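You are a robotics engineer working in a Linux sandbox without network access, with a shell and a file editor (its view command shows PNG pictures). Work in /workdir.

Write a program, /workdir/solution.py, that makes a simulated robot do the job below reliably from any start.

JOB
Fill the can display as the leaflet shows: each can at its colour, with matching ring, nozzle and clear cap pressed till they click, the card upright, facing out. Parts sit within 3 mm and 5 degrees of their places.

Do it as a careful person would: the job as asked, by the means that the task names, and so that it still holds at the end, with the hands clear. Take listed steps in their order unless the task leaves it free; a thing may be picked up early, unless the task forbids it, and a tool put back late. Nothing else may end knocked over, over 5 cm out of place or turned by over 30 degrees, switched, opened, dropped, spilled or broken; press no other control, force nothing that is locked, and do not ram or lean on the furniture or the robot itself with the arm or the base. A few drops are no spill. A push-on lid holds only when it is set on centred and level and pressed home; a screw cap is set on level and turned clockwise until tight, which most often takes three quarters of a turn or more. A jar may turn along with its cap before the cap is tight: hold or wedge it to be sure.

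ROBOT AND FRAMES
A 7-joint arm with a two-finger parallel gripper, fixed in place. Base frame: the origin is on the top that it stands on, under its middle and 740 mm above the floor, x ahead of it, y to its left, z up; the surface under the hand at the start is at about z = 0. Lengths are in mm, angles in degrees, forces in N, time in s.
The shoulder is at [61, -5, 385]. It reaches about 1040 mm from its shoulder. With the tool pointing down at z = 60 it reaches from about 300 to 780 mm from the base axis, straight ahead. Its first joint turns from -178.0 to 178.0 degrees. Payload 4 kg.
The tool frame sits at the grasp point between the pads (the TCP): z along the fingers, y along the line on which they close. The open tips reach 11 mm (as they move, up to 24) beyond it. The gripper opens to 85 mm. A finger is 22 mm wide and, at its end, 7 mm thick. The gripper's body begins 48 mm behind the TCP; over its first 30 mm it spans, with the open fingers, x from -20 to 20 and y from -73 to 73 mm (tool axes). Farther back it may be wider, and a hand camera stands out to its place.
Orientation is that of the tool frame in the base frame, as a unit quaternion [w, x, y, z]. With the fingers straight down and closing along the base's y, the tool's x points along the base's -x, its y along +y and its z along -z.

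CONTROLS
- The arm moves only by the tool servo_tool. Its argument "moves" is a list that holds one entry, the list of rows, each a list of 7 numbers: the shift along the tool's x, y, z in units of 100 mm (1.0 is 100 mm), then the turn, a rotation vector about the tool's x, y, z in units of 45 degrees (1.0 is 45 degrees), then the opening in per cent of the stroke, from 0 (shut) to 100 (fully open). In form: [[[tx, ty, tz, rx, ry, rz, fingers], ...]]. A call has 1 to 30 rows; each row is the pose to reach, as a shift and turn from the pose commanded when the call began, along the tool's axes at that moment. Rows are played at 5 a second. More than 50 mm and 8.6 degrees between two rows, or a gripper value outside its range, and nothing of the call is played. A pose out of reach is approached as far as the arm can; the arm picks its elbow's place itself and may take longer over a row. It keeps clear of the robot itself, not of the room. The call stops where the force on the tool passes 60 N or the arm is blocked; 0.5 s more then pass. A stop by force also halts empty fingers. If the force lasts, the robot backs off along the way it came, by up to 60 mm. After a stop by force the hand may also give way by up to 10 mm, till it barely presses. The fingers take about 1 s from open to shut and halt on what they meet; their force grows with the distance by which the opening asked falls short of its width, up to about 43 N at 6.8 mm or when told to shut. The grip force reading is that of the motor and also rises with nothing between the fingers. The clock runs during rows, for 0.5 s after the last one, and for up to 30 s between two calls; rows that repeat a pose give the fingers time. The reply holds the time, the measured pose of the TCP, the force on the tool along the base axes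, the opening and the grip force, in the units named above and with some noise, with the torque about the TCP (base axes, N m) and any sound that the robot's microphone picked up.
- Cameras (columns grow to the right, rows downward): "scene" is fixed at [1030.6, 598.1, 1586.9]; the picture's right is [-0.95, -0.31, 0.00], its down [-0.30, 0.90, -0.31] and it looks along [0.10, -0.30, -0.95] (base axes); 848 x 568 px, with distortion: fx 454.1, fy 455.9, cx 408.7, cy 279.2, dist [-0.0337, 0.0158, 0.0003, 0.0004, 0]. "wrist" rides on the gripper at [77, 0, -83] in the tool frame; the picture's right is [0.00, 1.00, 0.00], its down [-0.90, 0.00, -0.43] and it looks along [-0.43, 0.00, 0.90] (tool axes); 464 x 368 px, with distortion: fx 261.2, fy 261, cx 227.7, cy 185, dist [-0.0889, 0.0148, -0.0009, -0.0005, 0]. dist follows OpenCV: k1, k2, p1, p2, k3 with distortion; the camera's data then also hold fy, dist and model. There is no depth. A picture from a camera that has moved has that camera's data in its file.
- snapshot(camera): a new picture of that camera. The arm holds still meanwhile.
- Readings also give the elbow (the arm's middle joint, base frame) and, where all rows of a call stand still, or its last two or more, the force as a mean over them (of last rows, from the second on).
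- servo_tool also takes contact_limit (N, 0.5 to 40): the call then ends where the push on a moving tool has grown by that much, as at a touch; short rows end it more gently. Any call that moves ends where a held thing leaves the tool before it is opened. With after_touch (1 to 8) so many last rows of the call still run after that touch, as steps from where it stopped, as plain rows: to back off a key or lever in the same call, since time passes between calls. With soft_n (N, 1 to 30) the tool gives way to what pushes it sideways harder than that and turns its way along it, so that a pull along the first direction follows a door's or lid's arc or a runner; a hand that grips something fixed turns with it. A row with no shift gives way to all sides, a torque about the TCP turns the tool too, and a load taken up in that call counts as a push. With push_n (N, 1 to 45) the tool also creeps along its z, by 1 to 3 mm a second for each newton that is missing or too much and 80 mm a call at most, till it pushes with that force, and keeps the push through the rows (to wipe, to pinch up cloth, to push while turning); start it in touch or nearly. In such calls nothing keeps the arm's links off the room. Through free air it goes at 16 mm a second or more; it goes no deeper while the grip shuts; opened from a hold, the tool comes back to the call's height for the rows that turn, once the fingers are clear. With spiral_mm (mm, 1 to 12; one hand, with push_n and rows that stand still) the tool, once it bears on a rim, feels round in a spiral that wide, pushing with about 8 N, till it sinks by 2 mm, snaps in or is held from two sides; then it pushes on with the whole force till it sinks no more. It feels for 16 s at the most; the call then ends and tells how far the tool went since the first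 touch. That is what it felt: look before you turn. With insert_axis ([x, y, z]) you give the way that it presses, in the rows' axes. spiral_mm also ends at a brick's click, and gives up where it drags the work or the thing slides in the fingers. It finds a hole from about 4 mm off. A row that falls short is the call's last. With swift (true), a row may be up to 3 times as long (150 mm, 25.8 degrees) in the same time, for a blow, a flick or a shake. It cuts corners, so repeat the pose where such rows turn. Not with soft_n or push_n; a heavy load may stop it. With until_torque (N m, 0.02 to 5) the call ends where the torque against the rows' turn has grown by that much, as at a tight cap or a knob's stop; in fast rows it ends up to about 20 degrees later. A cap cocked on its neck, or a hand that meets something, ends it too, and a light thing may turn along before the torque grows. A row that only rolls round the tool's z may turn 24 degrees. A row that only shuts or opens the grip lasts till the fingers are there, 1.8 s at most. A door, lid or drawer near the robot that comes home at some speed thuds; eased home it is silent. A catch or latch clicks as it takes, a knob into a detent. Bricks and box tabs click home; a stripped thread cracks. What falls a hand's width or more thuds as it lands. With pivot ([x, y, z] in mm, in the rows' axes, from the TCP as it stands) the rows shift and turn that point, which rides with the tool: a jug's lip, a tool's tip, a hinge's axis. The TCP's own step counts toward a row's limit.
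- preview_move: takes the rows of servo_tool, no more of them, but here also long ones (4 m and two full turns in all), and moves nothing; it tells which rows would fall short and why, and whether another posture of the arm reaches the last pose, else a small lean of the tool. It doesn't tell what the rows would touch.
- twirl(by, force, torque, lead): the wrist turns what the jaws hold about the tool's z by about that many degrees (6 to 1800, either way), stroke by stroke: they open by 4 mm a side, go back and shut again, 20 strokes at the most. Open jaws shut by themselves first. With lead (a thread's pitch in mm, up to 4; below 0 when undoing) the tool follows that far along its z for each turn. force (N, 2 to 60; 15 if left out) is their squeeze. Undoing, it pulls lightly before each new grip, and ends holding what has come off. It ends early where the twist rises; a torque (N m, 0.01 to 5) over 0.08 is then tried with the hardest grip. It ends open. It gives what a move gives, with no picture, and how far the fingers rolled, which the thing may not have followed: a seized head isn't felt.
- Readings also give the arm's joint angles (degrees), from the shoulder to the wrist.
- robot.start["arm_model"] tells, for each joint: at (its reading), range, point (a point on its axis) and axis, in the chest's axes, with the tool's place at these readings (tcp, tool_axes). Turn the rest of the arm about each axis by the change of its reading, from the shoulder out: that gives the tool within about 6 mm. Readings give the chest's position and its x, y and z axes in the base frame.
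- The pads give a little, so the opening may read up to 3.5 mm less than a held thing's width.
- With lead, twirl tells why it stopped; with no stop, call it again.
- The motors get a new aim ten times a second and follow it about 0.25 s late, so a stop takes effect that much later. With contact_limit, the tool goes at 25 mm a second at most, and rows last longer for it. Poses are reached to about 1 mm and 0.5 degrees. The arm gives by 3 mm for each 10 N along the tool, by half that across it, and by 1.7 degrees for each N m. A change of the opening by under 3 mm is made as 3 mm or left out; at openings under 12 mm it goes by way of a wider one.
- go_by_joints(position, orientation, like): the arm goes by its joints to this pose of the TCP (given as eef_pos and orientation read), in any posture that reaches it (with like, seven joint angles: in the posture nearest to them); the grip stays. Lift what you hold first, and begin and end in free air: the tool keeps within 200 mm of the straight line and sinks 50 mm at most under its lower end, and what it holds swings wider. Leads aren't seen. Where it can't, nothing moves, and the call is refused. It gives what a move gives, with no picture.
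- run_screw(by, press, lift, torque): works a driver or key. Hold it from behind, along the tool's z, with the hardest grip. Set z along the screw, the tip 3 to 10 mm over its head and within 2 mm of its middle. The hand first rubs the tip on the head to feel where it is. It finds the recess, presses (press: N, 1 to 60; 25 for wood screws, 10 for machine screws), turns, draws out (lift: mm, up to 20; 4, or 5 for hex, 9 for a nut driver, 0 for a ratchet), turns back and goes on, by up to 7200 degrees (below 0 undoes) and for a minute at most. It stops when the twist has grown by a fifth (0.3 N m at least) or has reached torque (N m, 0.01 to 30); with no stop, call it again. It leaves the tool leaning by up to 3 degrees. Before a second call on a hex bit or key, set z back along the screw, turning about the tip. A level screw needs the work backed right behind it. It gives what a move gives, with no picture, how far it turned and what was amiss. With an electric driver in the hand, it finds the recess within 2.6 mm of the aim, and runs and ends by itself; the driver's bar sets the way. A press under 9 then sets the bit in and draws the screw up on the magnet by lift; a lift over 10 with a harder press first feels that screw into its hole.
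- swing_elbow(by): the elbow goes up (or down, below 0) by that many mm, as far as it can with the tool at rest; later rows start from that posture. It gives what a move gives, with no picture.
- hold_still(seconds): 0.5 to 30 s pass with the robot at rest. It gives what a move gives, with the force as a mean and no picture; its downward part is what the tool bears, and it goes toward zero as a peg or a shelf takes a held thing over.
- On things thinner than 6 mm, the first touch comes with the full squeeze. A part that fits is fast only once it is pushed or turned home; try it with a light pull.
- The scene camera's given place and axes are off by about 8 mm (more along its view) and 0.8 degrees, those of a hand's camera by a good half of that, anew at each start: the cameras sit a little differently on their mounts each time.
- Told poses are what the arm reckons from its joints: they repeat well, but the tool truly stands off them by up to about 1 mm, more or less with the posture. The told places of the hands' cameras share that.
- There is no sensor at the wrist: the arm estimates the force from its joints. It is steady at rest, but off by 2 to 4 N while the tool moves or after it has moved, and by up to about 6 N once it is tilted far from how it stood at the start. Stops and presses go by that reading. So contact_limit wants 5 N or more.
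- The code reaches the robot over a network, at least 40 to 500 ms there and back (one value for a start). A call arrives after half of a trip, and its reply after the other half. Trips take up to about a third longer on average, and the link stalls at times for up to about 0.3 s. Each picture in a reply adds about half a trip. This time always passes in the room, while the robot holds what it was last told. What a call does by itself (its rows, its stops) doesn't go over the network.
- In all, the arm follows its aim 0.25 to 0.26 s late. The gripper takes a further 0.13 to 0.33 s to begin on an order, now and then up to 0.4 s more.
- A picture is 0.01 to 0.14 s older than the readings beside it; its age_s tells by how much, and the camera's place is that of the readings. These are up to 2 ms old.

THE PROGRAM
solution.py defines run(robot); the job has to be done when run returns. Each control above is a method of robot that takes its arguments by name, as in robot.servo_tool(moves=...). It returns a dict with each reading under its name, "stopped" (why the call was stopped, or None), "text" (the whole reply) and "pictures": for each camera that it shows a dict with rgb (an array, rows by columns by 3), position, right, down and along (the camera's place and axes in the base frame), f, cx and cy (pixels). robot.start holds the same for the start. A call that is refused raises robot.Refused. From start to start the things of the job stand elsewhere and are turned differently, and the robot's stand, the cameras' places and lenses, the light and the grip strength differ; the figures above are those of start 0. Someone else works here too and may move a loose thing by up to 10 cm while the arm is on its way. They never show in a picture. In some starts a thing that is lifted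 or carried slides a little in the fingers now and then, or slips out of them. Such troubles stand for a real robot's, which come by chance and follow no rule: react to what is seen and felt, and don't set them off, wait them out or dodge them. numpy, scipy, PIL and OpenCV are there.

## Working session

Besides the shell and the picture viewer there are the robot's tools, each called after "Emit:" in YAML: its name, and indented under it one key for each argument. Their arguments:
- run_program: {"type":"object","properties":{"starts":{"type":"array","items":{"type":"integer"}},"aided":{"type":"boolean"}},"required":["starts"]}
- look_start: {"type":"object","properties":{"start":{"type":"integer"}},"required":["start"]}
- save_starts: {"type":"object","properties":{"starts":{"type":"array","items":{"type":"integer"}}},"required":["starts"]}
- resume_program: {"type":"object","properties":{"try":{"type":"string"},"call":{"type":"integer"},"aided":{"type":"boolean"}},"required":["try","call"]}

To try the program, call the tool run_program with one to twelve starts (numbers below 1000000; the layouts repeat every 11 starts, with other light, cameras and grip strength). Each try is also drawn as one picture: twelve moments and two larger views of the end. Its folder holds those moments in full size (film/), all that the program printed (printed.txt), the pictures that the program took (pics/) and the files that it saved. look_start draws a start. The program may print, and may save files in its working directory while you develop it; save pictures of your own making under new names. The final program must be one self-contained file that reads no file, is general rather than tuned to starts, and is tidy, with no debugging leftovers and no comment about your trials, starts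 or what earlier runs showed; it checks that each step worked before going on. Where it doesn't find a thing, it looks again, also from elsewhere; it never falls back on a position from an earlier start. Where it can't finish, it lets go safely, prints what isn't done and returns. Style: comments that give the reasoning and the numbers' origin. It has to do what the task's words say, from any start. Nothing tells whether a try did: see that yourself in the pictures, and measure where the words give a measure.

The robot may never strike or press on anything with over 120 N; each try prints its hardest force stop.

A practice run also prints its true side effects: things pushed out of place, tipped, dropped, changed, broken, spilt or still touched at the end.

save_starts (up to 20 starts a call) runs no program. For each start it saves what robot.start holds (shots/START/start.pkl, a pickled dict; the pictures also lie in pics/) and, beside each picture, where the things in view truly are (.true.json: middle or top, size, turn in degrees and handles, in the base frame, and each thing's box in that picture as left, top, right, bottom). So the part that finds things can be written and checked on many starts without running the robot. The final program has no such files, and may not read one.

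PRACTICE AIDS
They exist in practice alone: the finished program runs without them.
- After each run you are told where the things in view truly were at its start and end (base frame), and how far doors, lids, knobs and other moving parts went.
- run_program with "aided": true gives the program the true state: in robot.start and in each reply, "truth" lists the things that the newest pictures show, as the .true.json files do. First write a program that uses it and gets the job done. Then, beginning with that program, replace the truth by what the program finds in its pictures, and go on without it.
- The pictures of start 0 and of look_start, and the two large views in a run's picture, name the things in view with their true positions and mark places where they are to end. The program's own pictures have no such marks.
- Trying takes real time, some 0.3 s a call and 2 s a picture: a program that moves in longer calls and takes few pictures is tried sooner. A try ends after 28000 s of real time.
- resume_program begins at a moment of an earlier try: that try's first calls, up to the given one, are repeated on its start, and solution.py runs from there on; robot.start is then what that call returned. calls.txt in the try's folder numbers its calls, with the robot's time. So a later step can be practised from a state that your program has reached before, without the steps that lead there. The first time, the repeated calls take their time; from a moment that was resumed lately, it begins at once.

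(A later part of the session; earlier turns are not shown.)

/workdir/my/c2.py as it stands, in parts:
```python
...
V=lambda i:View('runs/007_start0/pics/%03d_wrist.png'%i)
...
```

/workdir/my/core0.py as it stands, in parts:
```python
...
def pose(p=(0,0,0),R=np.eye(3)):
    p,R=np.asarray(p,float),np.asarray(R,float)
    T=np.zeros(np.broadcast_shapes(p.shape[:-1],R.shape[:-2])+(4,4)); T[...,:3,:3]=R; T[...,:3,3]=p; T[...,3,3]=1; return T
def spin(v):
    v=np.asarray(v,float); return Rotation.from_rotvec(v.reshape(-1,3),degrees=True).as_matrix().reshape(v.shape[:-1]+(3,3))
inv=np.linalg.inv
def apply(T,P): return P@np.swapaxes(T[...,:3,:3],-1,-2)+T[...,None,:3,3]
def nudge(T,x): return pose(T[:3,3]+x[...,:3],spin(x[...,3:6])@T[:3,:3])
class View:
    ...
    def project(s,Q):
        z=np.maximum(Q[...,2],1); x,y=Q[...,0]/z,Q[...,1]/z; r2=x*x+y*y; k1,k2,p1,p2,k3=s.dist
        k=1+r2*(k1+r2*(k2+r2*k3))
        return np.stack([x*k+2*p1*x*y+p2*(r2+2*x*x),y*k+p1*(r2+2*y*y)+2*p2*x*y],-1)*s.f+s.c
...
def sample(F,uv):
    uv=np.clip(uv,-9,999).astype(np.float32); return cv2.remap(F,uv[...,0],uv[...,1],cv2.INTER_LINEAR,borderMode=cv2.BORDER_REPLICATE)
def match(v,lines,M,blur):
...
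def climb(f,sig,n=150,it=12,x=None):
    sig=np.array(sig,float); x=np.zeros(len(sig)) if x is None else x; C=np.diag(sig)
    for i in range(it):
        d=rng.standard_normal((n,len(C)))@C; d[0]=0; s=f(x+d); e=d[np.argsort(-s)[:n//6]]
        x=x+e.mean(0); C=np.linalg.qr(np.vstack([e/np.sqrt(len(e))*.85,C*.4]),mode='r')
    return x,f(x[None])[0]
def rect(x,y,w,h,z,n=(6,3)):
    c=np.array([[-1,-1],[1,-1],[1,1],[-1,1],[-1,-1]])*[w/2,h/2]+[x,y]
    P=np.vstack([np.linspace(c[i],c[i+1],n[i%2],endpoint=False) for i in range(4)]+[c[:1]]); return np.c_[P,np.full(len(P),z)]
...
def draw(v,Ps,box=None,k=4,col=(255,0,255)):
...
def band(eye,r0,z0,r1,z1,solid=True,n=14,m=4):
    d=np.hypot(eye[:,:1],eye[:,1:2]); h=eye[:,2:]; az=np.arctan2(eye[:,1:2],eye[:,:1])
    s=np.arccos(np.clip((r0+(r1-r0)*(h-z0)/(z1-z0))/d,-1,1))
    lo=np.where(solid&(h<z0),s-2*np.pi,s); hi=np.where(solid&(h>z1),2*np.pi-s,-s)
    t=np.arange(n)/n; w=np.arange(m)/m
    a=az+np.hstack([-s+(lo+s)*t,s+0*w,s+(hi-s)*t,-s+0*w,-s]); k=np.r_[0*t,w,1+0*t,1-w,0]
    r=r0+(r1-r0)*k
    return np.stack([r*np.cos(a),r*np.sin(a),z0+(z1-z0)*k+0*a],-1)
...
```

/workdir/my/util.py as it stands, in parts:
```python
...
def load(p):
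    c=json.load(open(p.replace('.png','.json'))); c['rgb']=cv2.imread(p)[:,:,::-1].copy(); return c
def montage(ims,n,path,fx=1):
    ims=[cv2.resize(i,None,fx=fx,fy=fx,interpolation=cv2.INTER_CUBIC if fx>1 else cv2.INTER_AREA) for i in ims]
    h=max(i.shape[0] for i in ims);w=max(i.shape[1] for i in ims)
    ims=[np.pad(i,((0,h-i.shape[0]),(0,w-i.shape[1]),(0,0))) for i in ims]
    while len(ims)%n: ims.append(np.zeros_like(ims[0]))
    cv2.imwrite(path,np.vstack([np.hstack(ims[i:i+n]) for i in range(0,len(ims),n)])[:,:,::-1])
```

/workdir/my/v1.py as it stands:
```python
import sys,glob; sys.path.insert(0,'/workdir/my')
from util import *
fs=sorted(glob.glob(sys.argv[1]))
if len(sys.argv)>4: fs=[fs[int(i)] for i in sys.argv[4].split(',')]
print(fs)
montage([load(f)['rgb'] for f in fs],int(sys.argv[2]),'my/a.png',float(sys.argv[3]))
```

View /workdir/my/a.png

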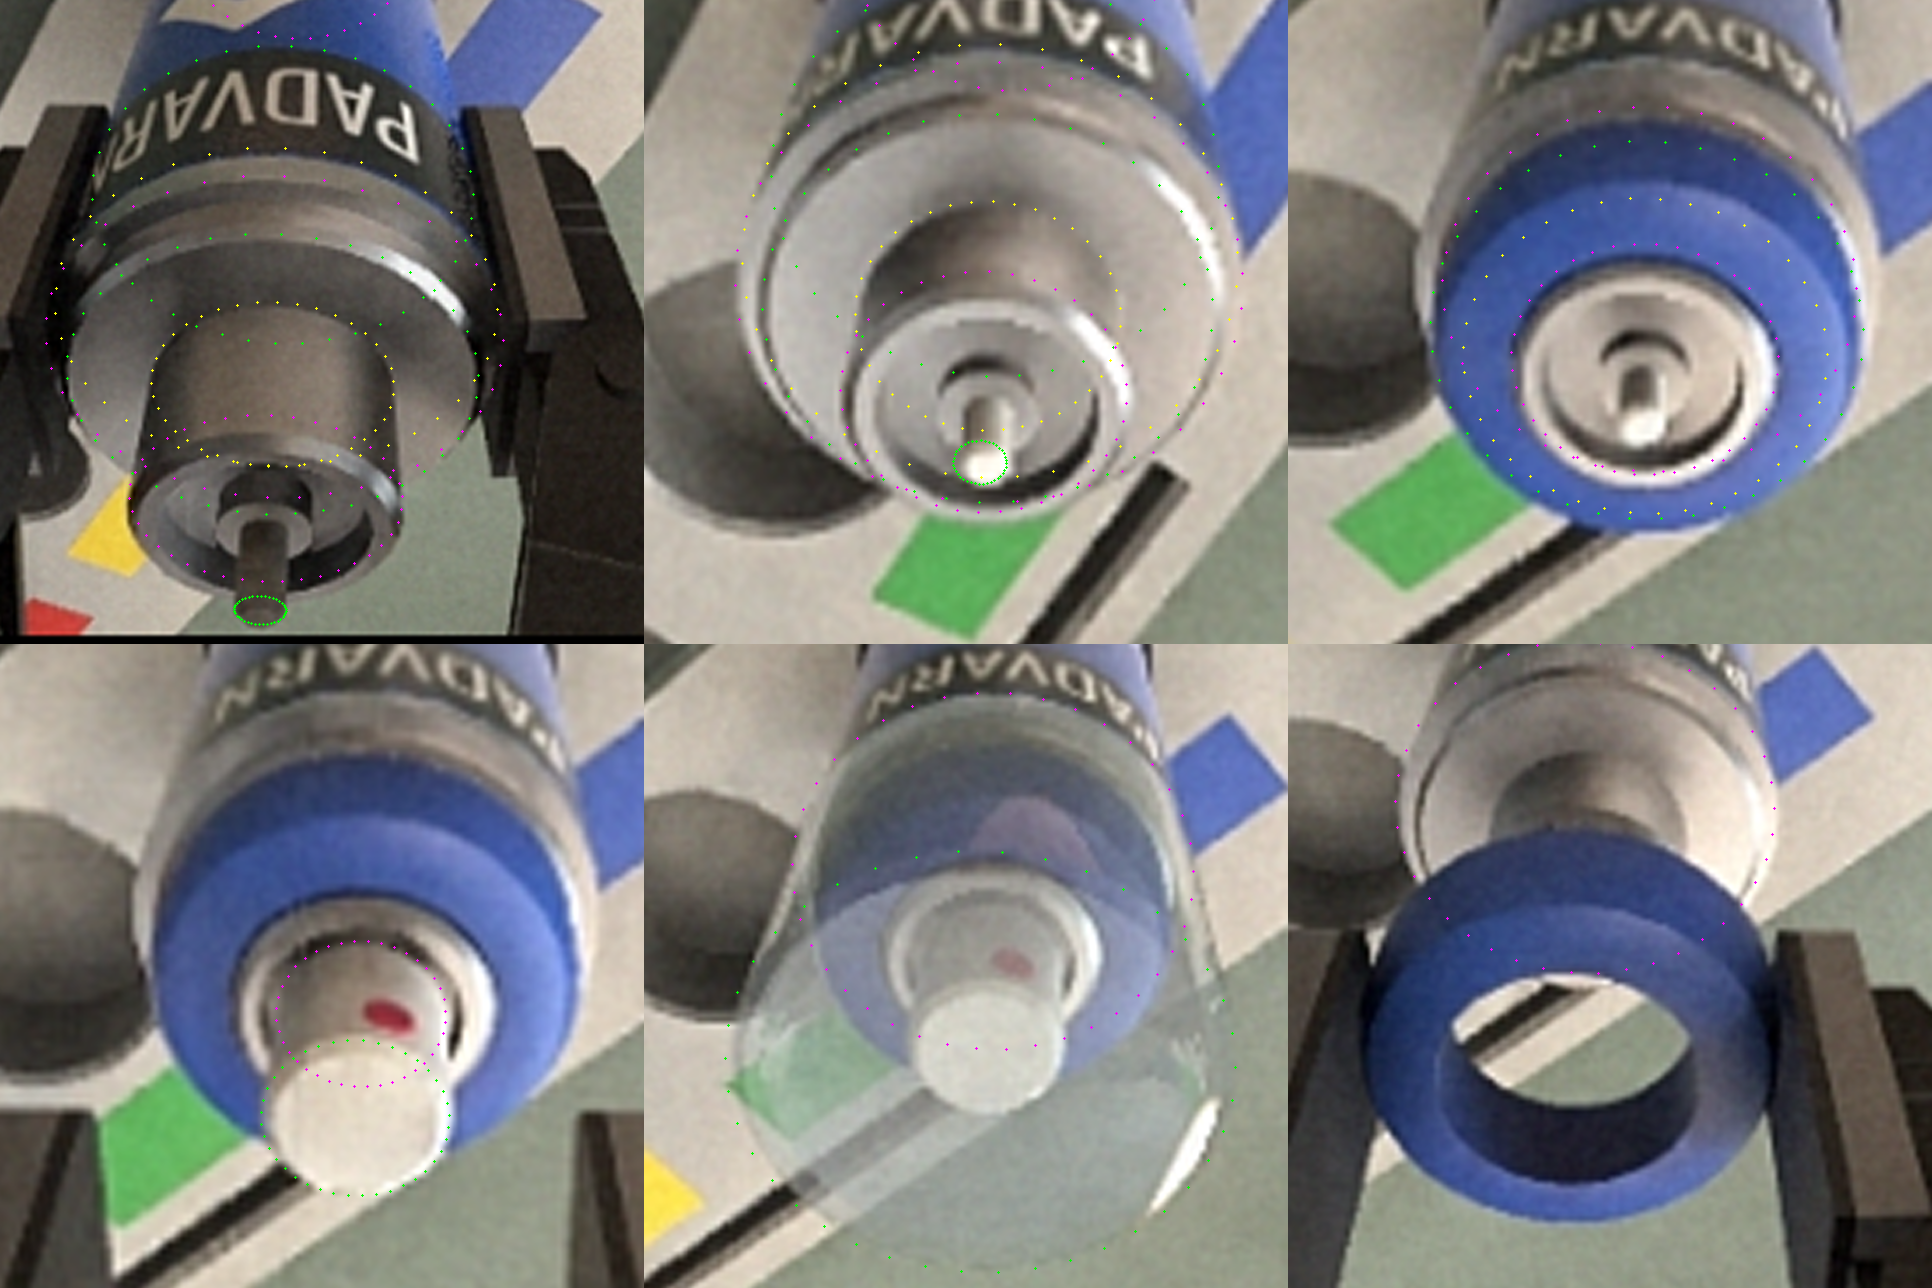

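```bash
cd /workdir; cat > my/c3.py <<'E'
import sys; sys.path.insert(0,'/workdir/my')
from c1 import *
def circ(r,z,a0=0,a1=2*np.pi,n=24):
    t=a0+(a1-a0)*np.linspace(0,1,n+1)[None]; return np.stack(np.broadcast_arrays(r*np.cos(t),r*np.sin(t),z),-1)
def pfit(vs,mk,T,sig,p0,ps):
    x=np.zeros(6+len(p0))
    for blur,k in ((2,1),(1.2,.5),(.8,.25),(.8,.1)):
        x,s=climb(lambda x:sum(match(v,lambda e:mk(e,*(x[:,6:]+p0).T[...,None]),inv(v.T)@nudge(T,x),blur) for v in vs),np.r_[sig,ps]*k+1e-6,200,10,x)
    T=nudge(T,x); print(T[:3,3],T[:3,2],x[6:]+p0,int(s)); return T,x[6:]+p0
View.D=np.load('my/D4.npy'); V=lambda i,r='005':View(f'runs/{r}_start4/pics/%03d_wrist.png'%i)
def near(e,r,z):
    az=np.arctan2(e[:,1:2],e[:,:1]); return circ(r,z,az-1.2,az+1.2,10)
def far(e,r,z):
    az=np.arctan2(e[:,1:2],e[:,:1]); return circ(r,z,az+1.2,az+2*np.pi-1.2,14)
ims=[]
for k,p,vs in (('red',(456,267,8),(26,28,40)),('blue',(390,237,8),(26,28,30)),('yellow',(337,193,8),(26,28,30))):
    mk=lambda e,r,zs,rb,zt:[(band(e,r,0,r,zs),k),(circ(rb,zt),'any'),(near(e,r,zs),'any')]
    T,q=pfit([V(i) for i in vs],mk,pose(p),[1,1,0,0,0,0],[19.5,8.5,12,12],[.3,1,.5,.5])
    v=V(28); ims.append(draw(v,[apply(T,P[0]) for P,_ in mk(apply(inv(T),v.T[None,:3,3]),*q)]))
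for p in ((380,405,8),(365,342,8),(352,280,8)):
    mk=lambda e,r,h:[(band(e,r,0,r,h),'white')]
    T,q=pfit([V(i) for i in (30,34,37,40)],mk,pose(p),[1,1,0,0,0,0],[7.4,16],[.3,.5])
v=V(34); ims.append(draw(v,[apply(T,P[0]) for P,_ in mk(apply(inv(T),v.T[None,:3,3]),*q)]))
for p in ((322,421,8),(351,505,0)):
    mk=lambda e,r,h:[(band(e,r,0,r,h),'clear'),(circ(r,h),'clear')]
    T,q=pfit([V(i) for i in (30,37,40)],mk,pose(p),[1,1,1,0,0,0],[23.2,38],[.3,.5])
    v=V(37); ims.append(draw(v,[apply(T,P[0]) for P,_ in mk(apply(inv(T),v.T[None,:3,3]),*q)]))
for k,p,vs in (('green',(684,-85,8),(13,15)),('yellow',(820,-102,8),(19,21))):
    mk=lambda e,z0,z1,z2,rn,zn,rc,zc:[(band(e,22.5,z0,22.5,z1,False),k),(near(e,22.5,z2),'any'),(far(e,rn,zn),'any'),(circ(rc,zc),'any')]
    T,q=pfit([V(i) for i in vs],mk,pose(p),[1,1,0,0,0,0],[1,78,96.5,21,104,11.5,117],[1,1,1,.3,.5,.5,.5])
    v=V(vs[1]); ims.append(draw(v,[apply(T,P[0]) for P,_ in mk(apply(inv(T),v.T[None,:3,3]),*q)]))
montage(ims,4,'my/a.png')
E
python my/c3.py; python my/v1.py 'runs/004_start4/pics/*wrist.png' 4 1; cp my/a.png my/b.png; python my/c3.py >/dev/null
```

```text
[456.03 266.01   8.  ] [-0.  0.  1.] [18.24 11.45 11.51 12.88] 2167
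[389.12 235.93   8.  ] [0. 0. 1.] [17.5  10.15 11.43 12.12] 1802
[335.86 192.03   8.  ] [-0. -0.  1.] [18.52 10.43 11.23 12.  ] 1095
[379.91 404.36   8.  ] [ 0. -0.  1.] [ 6.98 17.02] 950
[365.13 340.54   8.  ] [0. 0. 1.] [ 6.11 17.58] 765
[352.74 278.12   8.  ] [0. 0. 1.] [ 5.67 18.16] 548
[322.05 421.36   8.45] [ 0. -0.  1.] [23.13 37.06] 1314
[351.81 503.22   2.97] [0. 0. 1.] [22.72 36.44] 805
[683.44 -86.04   8.  ] [ 0. -0.  1.] [  7.06  78.16  95.58  20.21 105.15  10.46 116.58] 1589
[ 819.79 -102.7     8.  ] [0. 0. 1.] [  4.5   79.06  95.87  22.64 101.31  10.65 117.95] 1750
['runs/004_start4/pics/000_wrist.png', 'runs/004_start4/pics/007_wrist.png', 'runs/004_start4/pics/009_wrist.png', 'runs/004_start4/pics/011_wrist.png', 'runs/004_start4/pics/014_wrist.png', 'runs/004_start4/pics/016_wrist.png', 'runs/004_start4/pics/018_wrist.png', 'runs/004_start4/pics/020_wrist.png', 'runs/004_start4/pics/023_wrist.png', 'runs/004_start4/pics/025_wrist.png', 'runs/004_start4/pics/027_wrist.png', 'runs/004_start4/pics/029_wrist.png']
```

View /workdir/my/a.png

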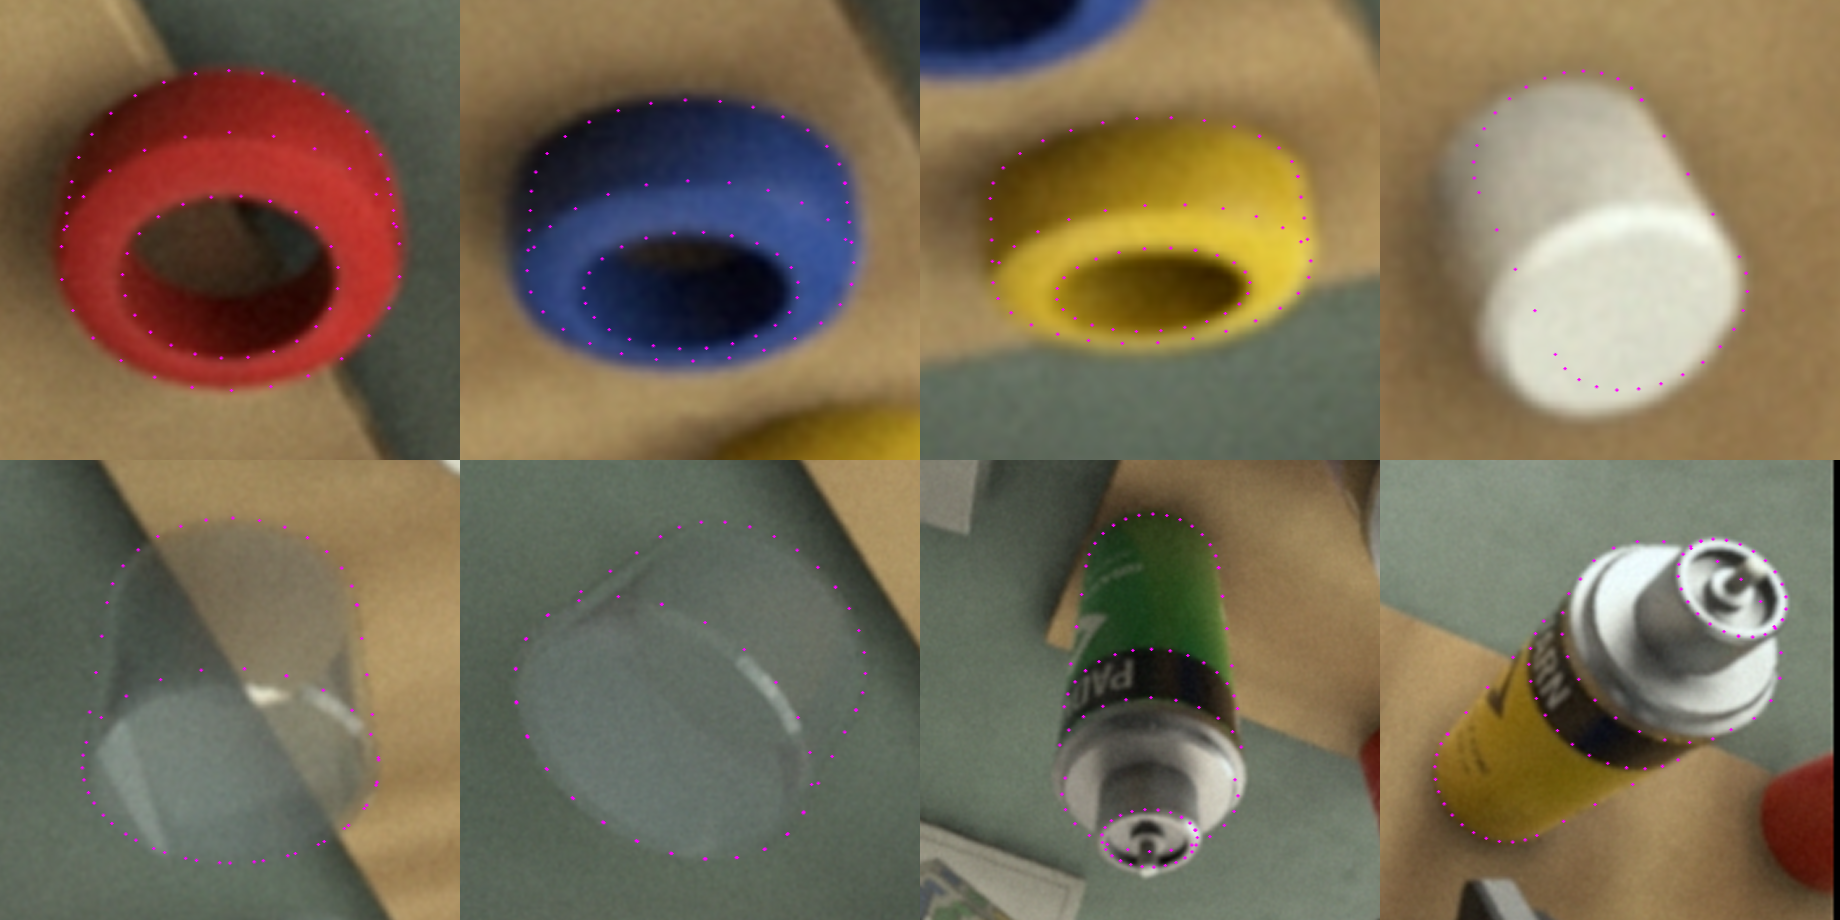

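View /workdir/my/b.png

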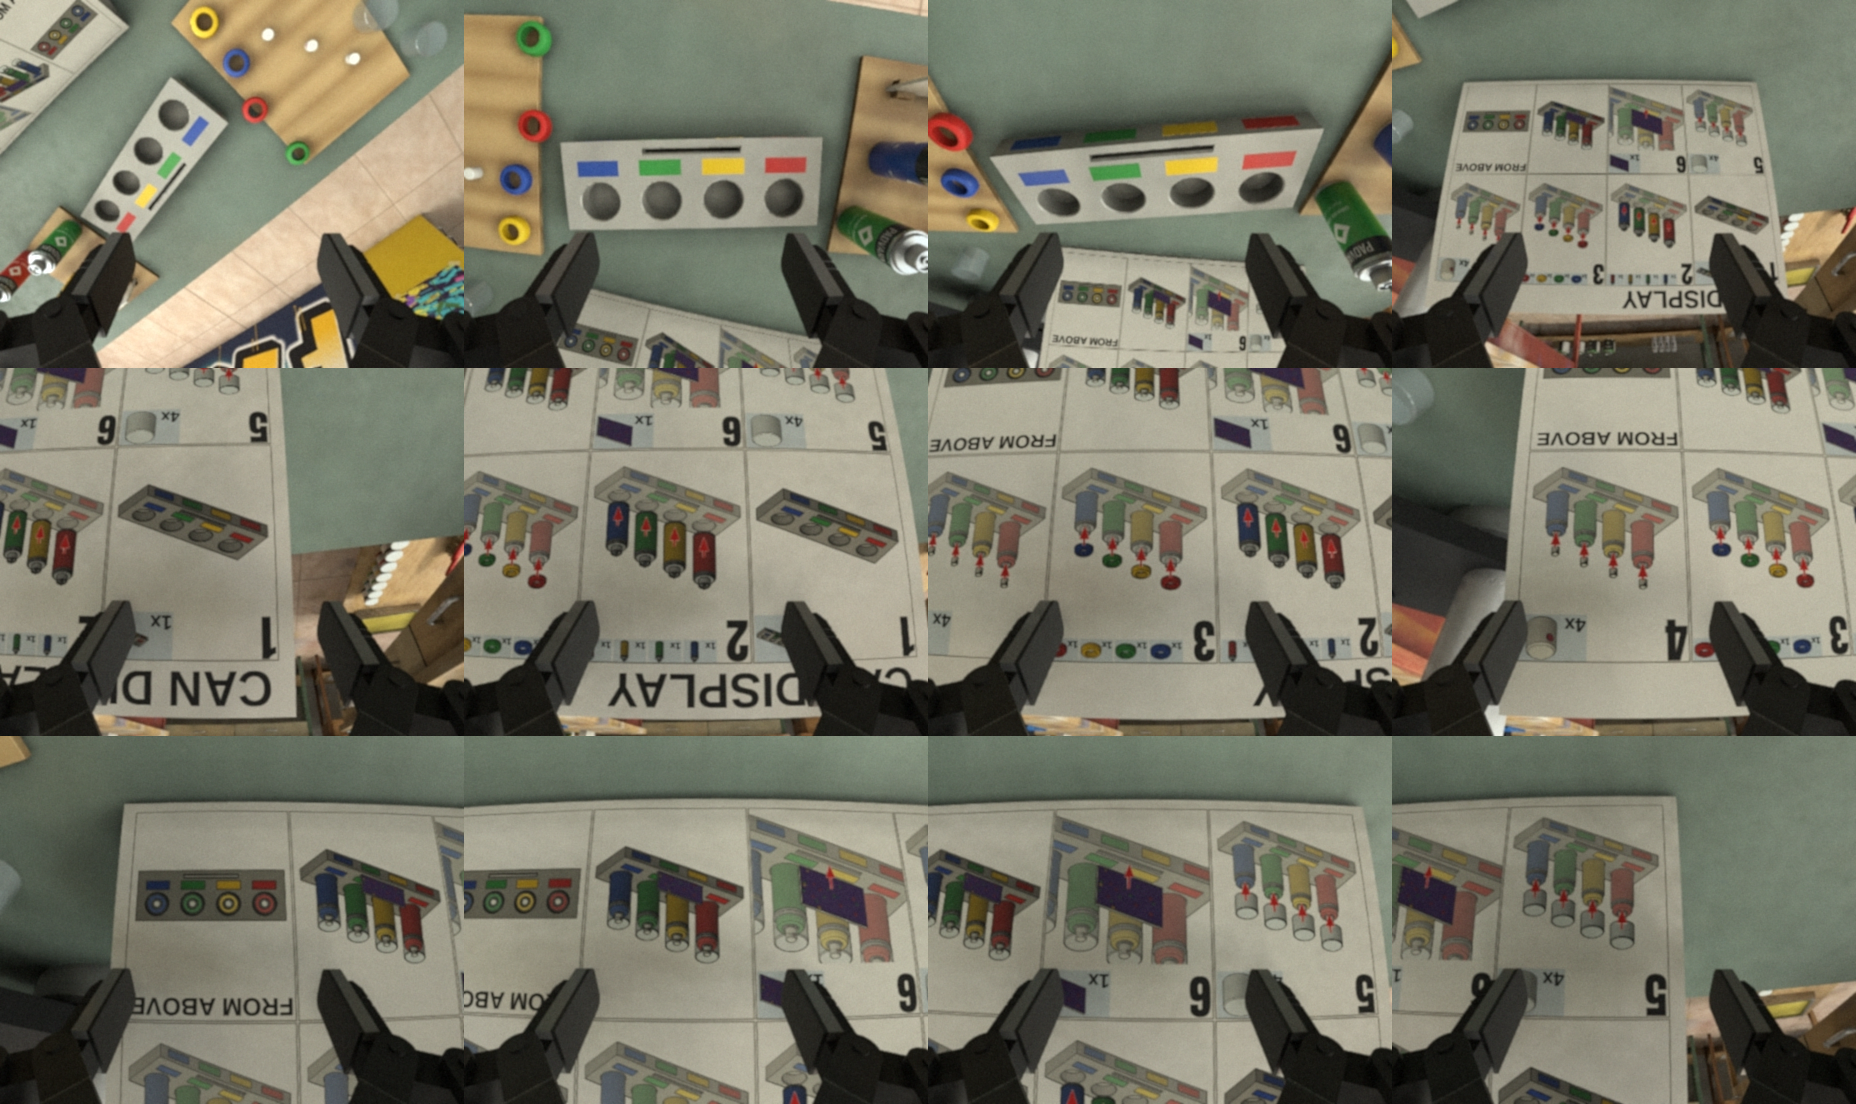

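```bash
cd /workdir; cat >> my/core0.py <<'E'
TINT=dict(red=(1,-.7,-.3),yellow=(.6,.6,-1.2),green=(-.9,1.5,-.6),blue=(-.6,-.4,1),clear=(0,-4,4))
def edge(v,name,pin,pout,blur):
    if blur not in v.cache: v.cache[blur]=cv2.GaussianBlur(v.rgb/np.median(v.rgb[:230]),(0,0),blur)
    a,b=sample(v.cache[blur],pin),sample(v.cache[blur],pout); la,lb=a.mean(2),b.mean(2)
    if name=='bright': return la-lb
    t=a*lb[...,None]-b*la[...,None]
    if name=='any': return np.sqrt(2*(t*t).sum(2)+(.5*(la-lb))**2)
    return t@np.float32(TINT[name])
def match(v,lines,M,blur):
    tot=0
    for P,name in lines(inv(M)[:,:3,3]):
        uv=v.project(apply(M,P)); d=np.diff(uv,axis=1); mid=(uv[:,1:]+uv[:,:-1])/2; ln=np.hypot(d[...,0],d[...,1])+1e-6
        n=d[...,::-1]*[1,-1]/ln[...,None]*blur; g=edge(v,name,mid+n,mid-n,blur)
        m=mid[0]; w=(m[:,0]>4)&(m[:,0]<459)&(m[:,1]>4)&(m[:,1]<363)&v.free(m)
        tot=tot+(np.minimum(ln[0],15)*w*np.arcsinh(g/.08)).sum(1)
    return tot
E
sed -i "s/\[(band(e,r,0,r,h),'white')\]/[(band(e,r,0,r,h-.6),'any'),(circ(r-.4,h),'bright')]/; s/(circ(r,h),'clear')/(near(e,r-1.5,h+1.5),'any')/" my/c3.py
python my/c1.py | tail -1; python my/c2.py; cat >> my/c3.py <<'E'
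def leaf(e,w,L,lean):
    P=rect(0,.5,1,1,0,(14,10))[None]; t=np.radians(lean)
    return [(np.stack([P[...,0]*w,P[...,1]*L*np.sin(t),P[...,1]*L*np.cos(t)],-1),'any')]
vs=[V(i,'004') for i in (11,14,16,18,20,23,25,27,29)]+[View(f) for f in sorted(glob.glob('runs/008_start4/pics/*wrist.png'))]
T,q=pfit(vs,leaf,pose([463,-105,0],spin([0,0,124.7])),[3,3,1,0,0,.6],[420,297,30],[3,3,1]); print(np.degrees(np.arctan2(T[1,0],T[0,0])))
for v in (vs[0],vs[10],vs[11],vs[12]): ims.append(draw(v,[apply(T,P[0]) for P,_ in leaf(0,*q)],(0,-40,464)))
montage(ims,4,'my/a.png')
E
python my/c3.py
```

```text
[-0.48 -1.31 -0.08  0.97  0.28  0.69 -0.11 -0.09 -0.08] 39250.848985194774
8
[-0.14  1.09 -0.38  5.12 -1.3   6.37 -0.04 -0.14 -0.08] 10226.35797327168
[606.6   75.47   8.  ] [607.13  76.     8.  ]
[607.71  75.26   8.  ]
[455.99 266.07   8.  ] [-0. -0.  1.] [18.48 11.61 11.52 13.  ] 1311
[389.02 236.04   8.  ] [-0.  0.  1.] [18.61 10.87 13.93 14.15] 1461
[336.46 192.69   8.  ] [ 0. -0.  1.] [18.37 11.4  11.52 12.64] 822
[379.56 404.57   8.  ] [-0.  0.  1.] [ 7.58 15.81] 1165
[364.84 341.83   8.  ] [-0. -0.  1.] [ 7.55 16.04] 1123
[352.05 279.79   8.  ] [ 0. -0.  1.] [ 7.42 16.27] 880
[321.72 421.27   7.94] [ 0. -0.  1.] [22.97 37.53] 814
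[352.1  503.2    3.82] [0. 0. 1.] [22.31 35.77] 406
[683.59 -84.89   8.  ] [0. 0. 1.] [  7.28  80.38  97.17  22.42 101.94   9.48 117.81] 1170
[ 819.68 -102.8     8.  ] [0. 0. 1.] [  3.17  79.27  99.28  22.51 100.89  10.66 117.84] 1035
[464.58 -93.27   7.  ] [0. 0. 1.] [406.84 300.51  30.54] 4163
125.19380167954061
```

View /workdir/my/a.png

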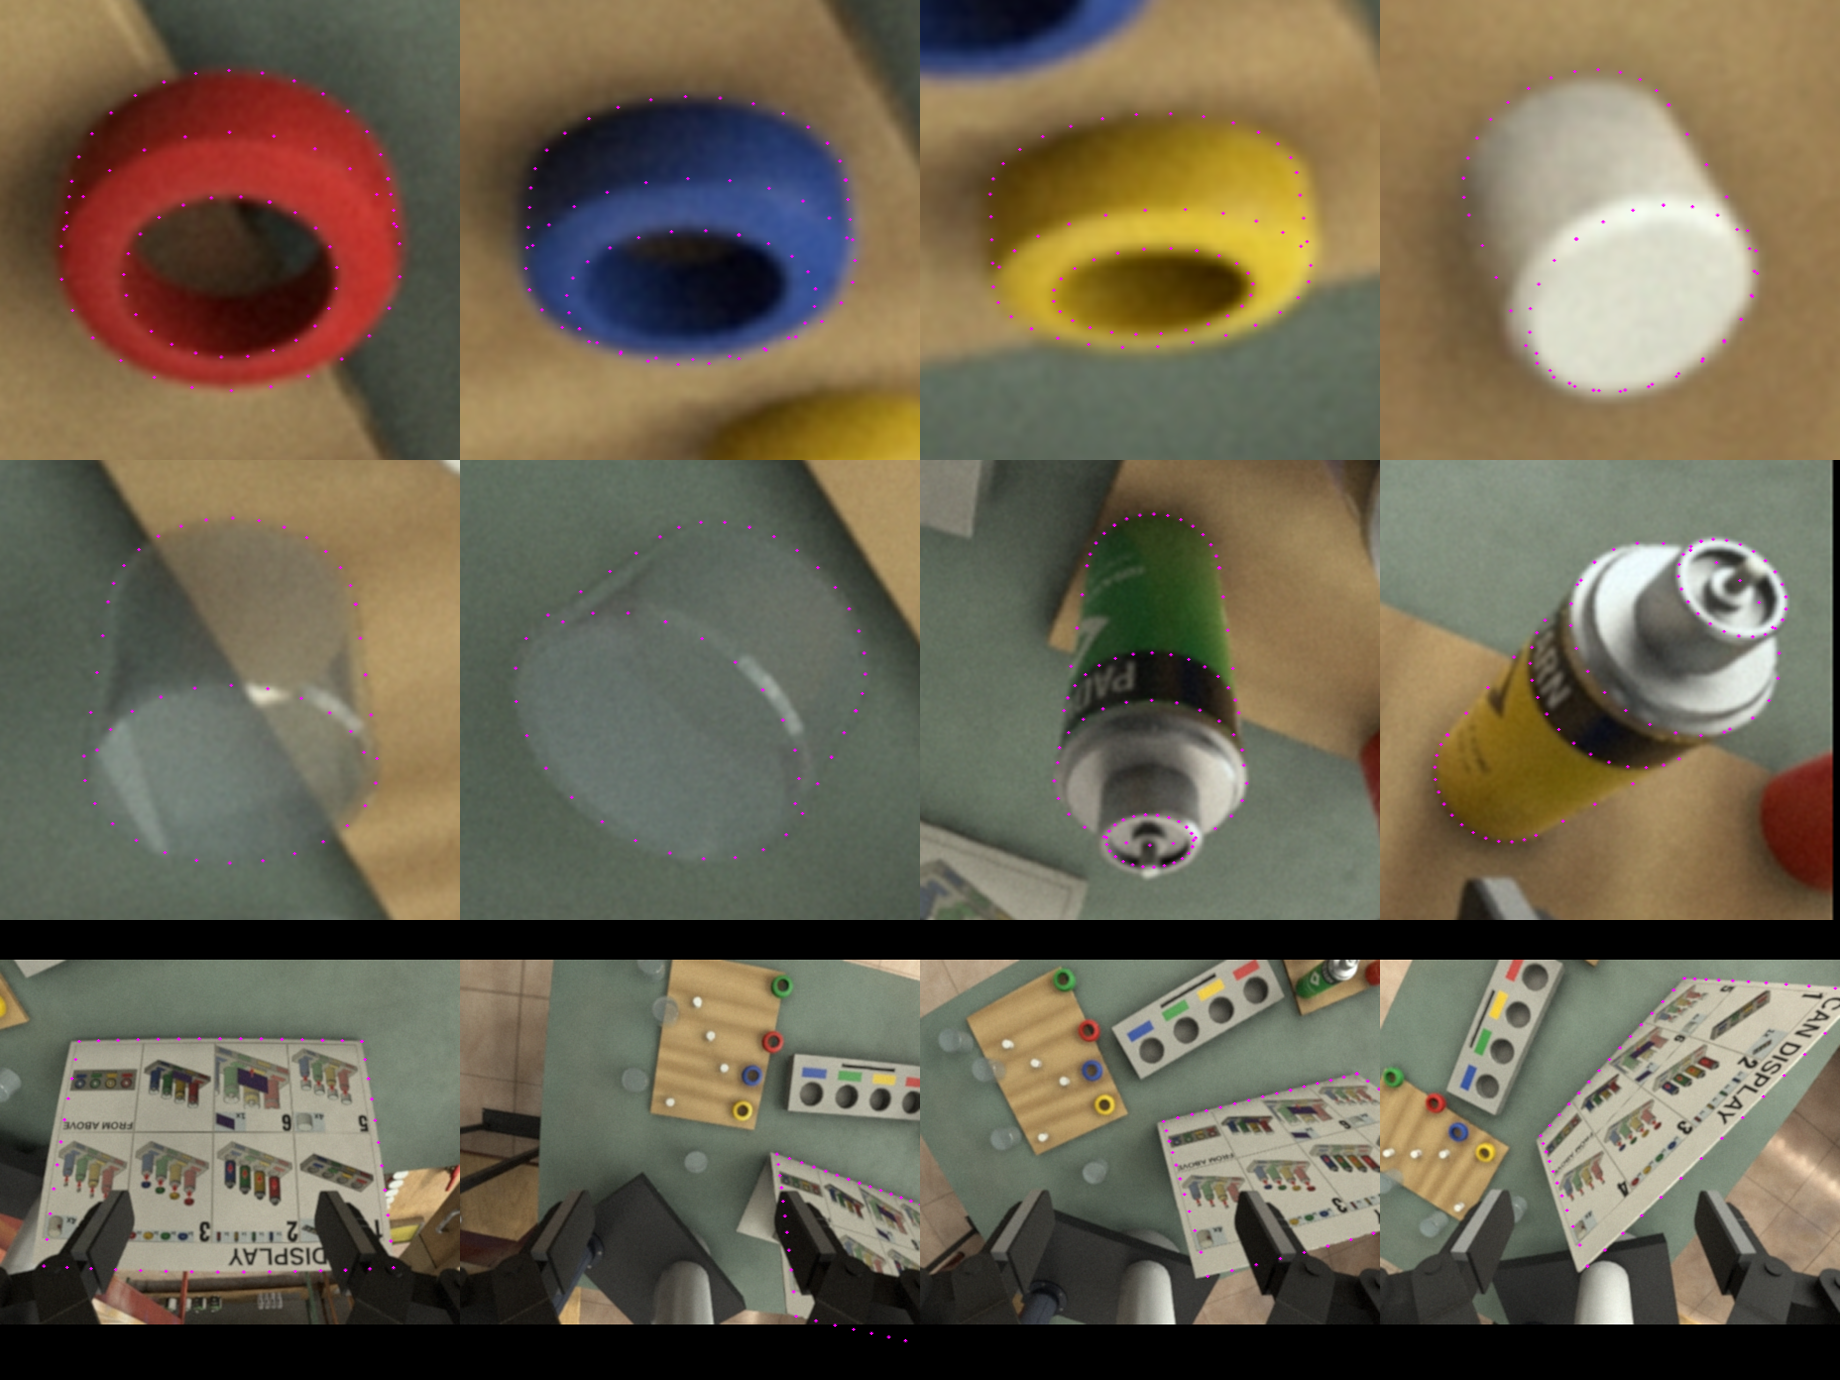

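```bash
cd /workdir; cat > my/c4.py <<'E'
import sys; sys.path.insert(0,'/workdir/my')
exec(open('my/c3.py').read().split('ims=[]')[0]); ims=[]
for k,p,vs in (('red',(456,267,8),(26,28,40)),('blue',(390,237,8),(26,28,30)),('yellow',(337,193,8),(26,28,30))):
    mk=lambda e,r0,r1,z1,rb:[(band(e,r0,0,r1,z1),k),(circ(rb,12)[:,::-1],'bright'),(near(e,r1,z1)[:,::-1]*[1,1,1],'any')]
    T,q=pfit([V(i) for i in vs],mk,pose(p),[1,1,0,0,0,0],[19.5,18.5,11.5,11.6],[.3,.3,.5,.3])
    v=V(28); ims.append(draw(v,[apply(T,P[0]) for P,_ in mk(apply(inv(T),v.T[None,:3,3]),*q)]))
T=pose([851,-12,8],spin([0,0,134]))
for i in (19,21):
    v=V(i); ims.append(draw(v,[apply(T,rect(0,0,110,4,z,(10,1))) for z in (0,65)]))
View.D=np.eye(4)
def ortho(v,x0,x1,y0,y1,z,k):
    x,y=np.meshgrid(np.arange(x1,x0,-k),np.arange(y1,y0,-k),indexing='ij'); im=sample(v.rgb,v.pix(np.stack([x,y,x*0+z],-1))).astype(np.uint8)
    for g in range(-1000,1000,100):
        cv2.line(im,(int((y1-g)/k),0),(int((y1-g)/k),999),(255,0,255) if g else (0,255,0)); cv2.line(im,(0,int((x1-g)/k)),(999,int((x1-g)/k)),(255,0,255) if g else (0,255,0))
    return im
for f in sorted(glob.glob('runs/008_start4/pics/*wrist.png'))[1:4]: ims.append(ortho(View(f),-250,325,-287,288,100,1.25))
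for s in (6,7):
  for f in sorted(glob.glob(f'runs/008_start{s}/pics/*wrist.png')):
    v=View(f)
    if v.T[1,3]<-200: ims.append(draw(v,[np.zeros((1,3))],(0,-40,464))); print(f,v.T[:3,3])
montage(ims,4,'my/a.png')
E
python my/c4.py
```

```text
[455.56 265.86   8.  ] [-0. -0.  1.] [19.08 18.24 11.18 11.48] 1374
[388.9  236.02   8.  ] [0. 0. 1.] [19.23 18.38 10.79 11.53] 1415
[335.94 192.37   8.  ] [0. 0. 1.] [19.01 18.32 10.81 11.32] 843
runs/008_start6/pics/013_wrist.png [ 314.4 -254.9  520.9]
runs/008_start6/pics/016_wrist.png [ 427.5 -367.2  500.8]
runs/008_start7/pics/012_wrist.png [ 314.9 -254.7  520.4]
runs/008_start7/pics/015_wrist.png [ 428.2 -367.7  500.1]
```

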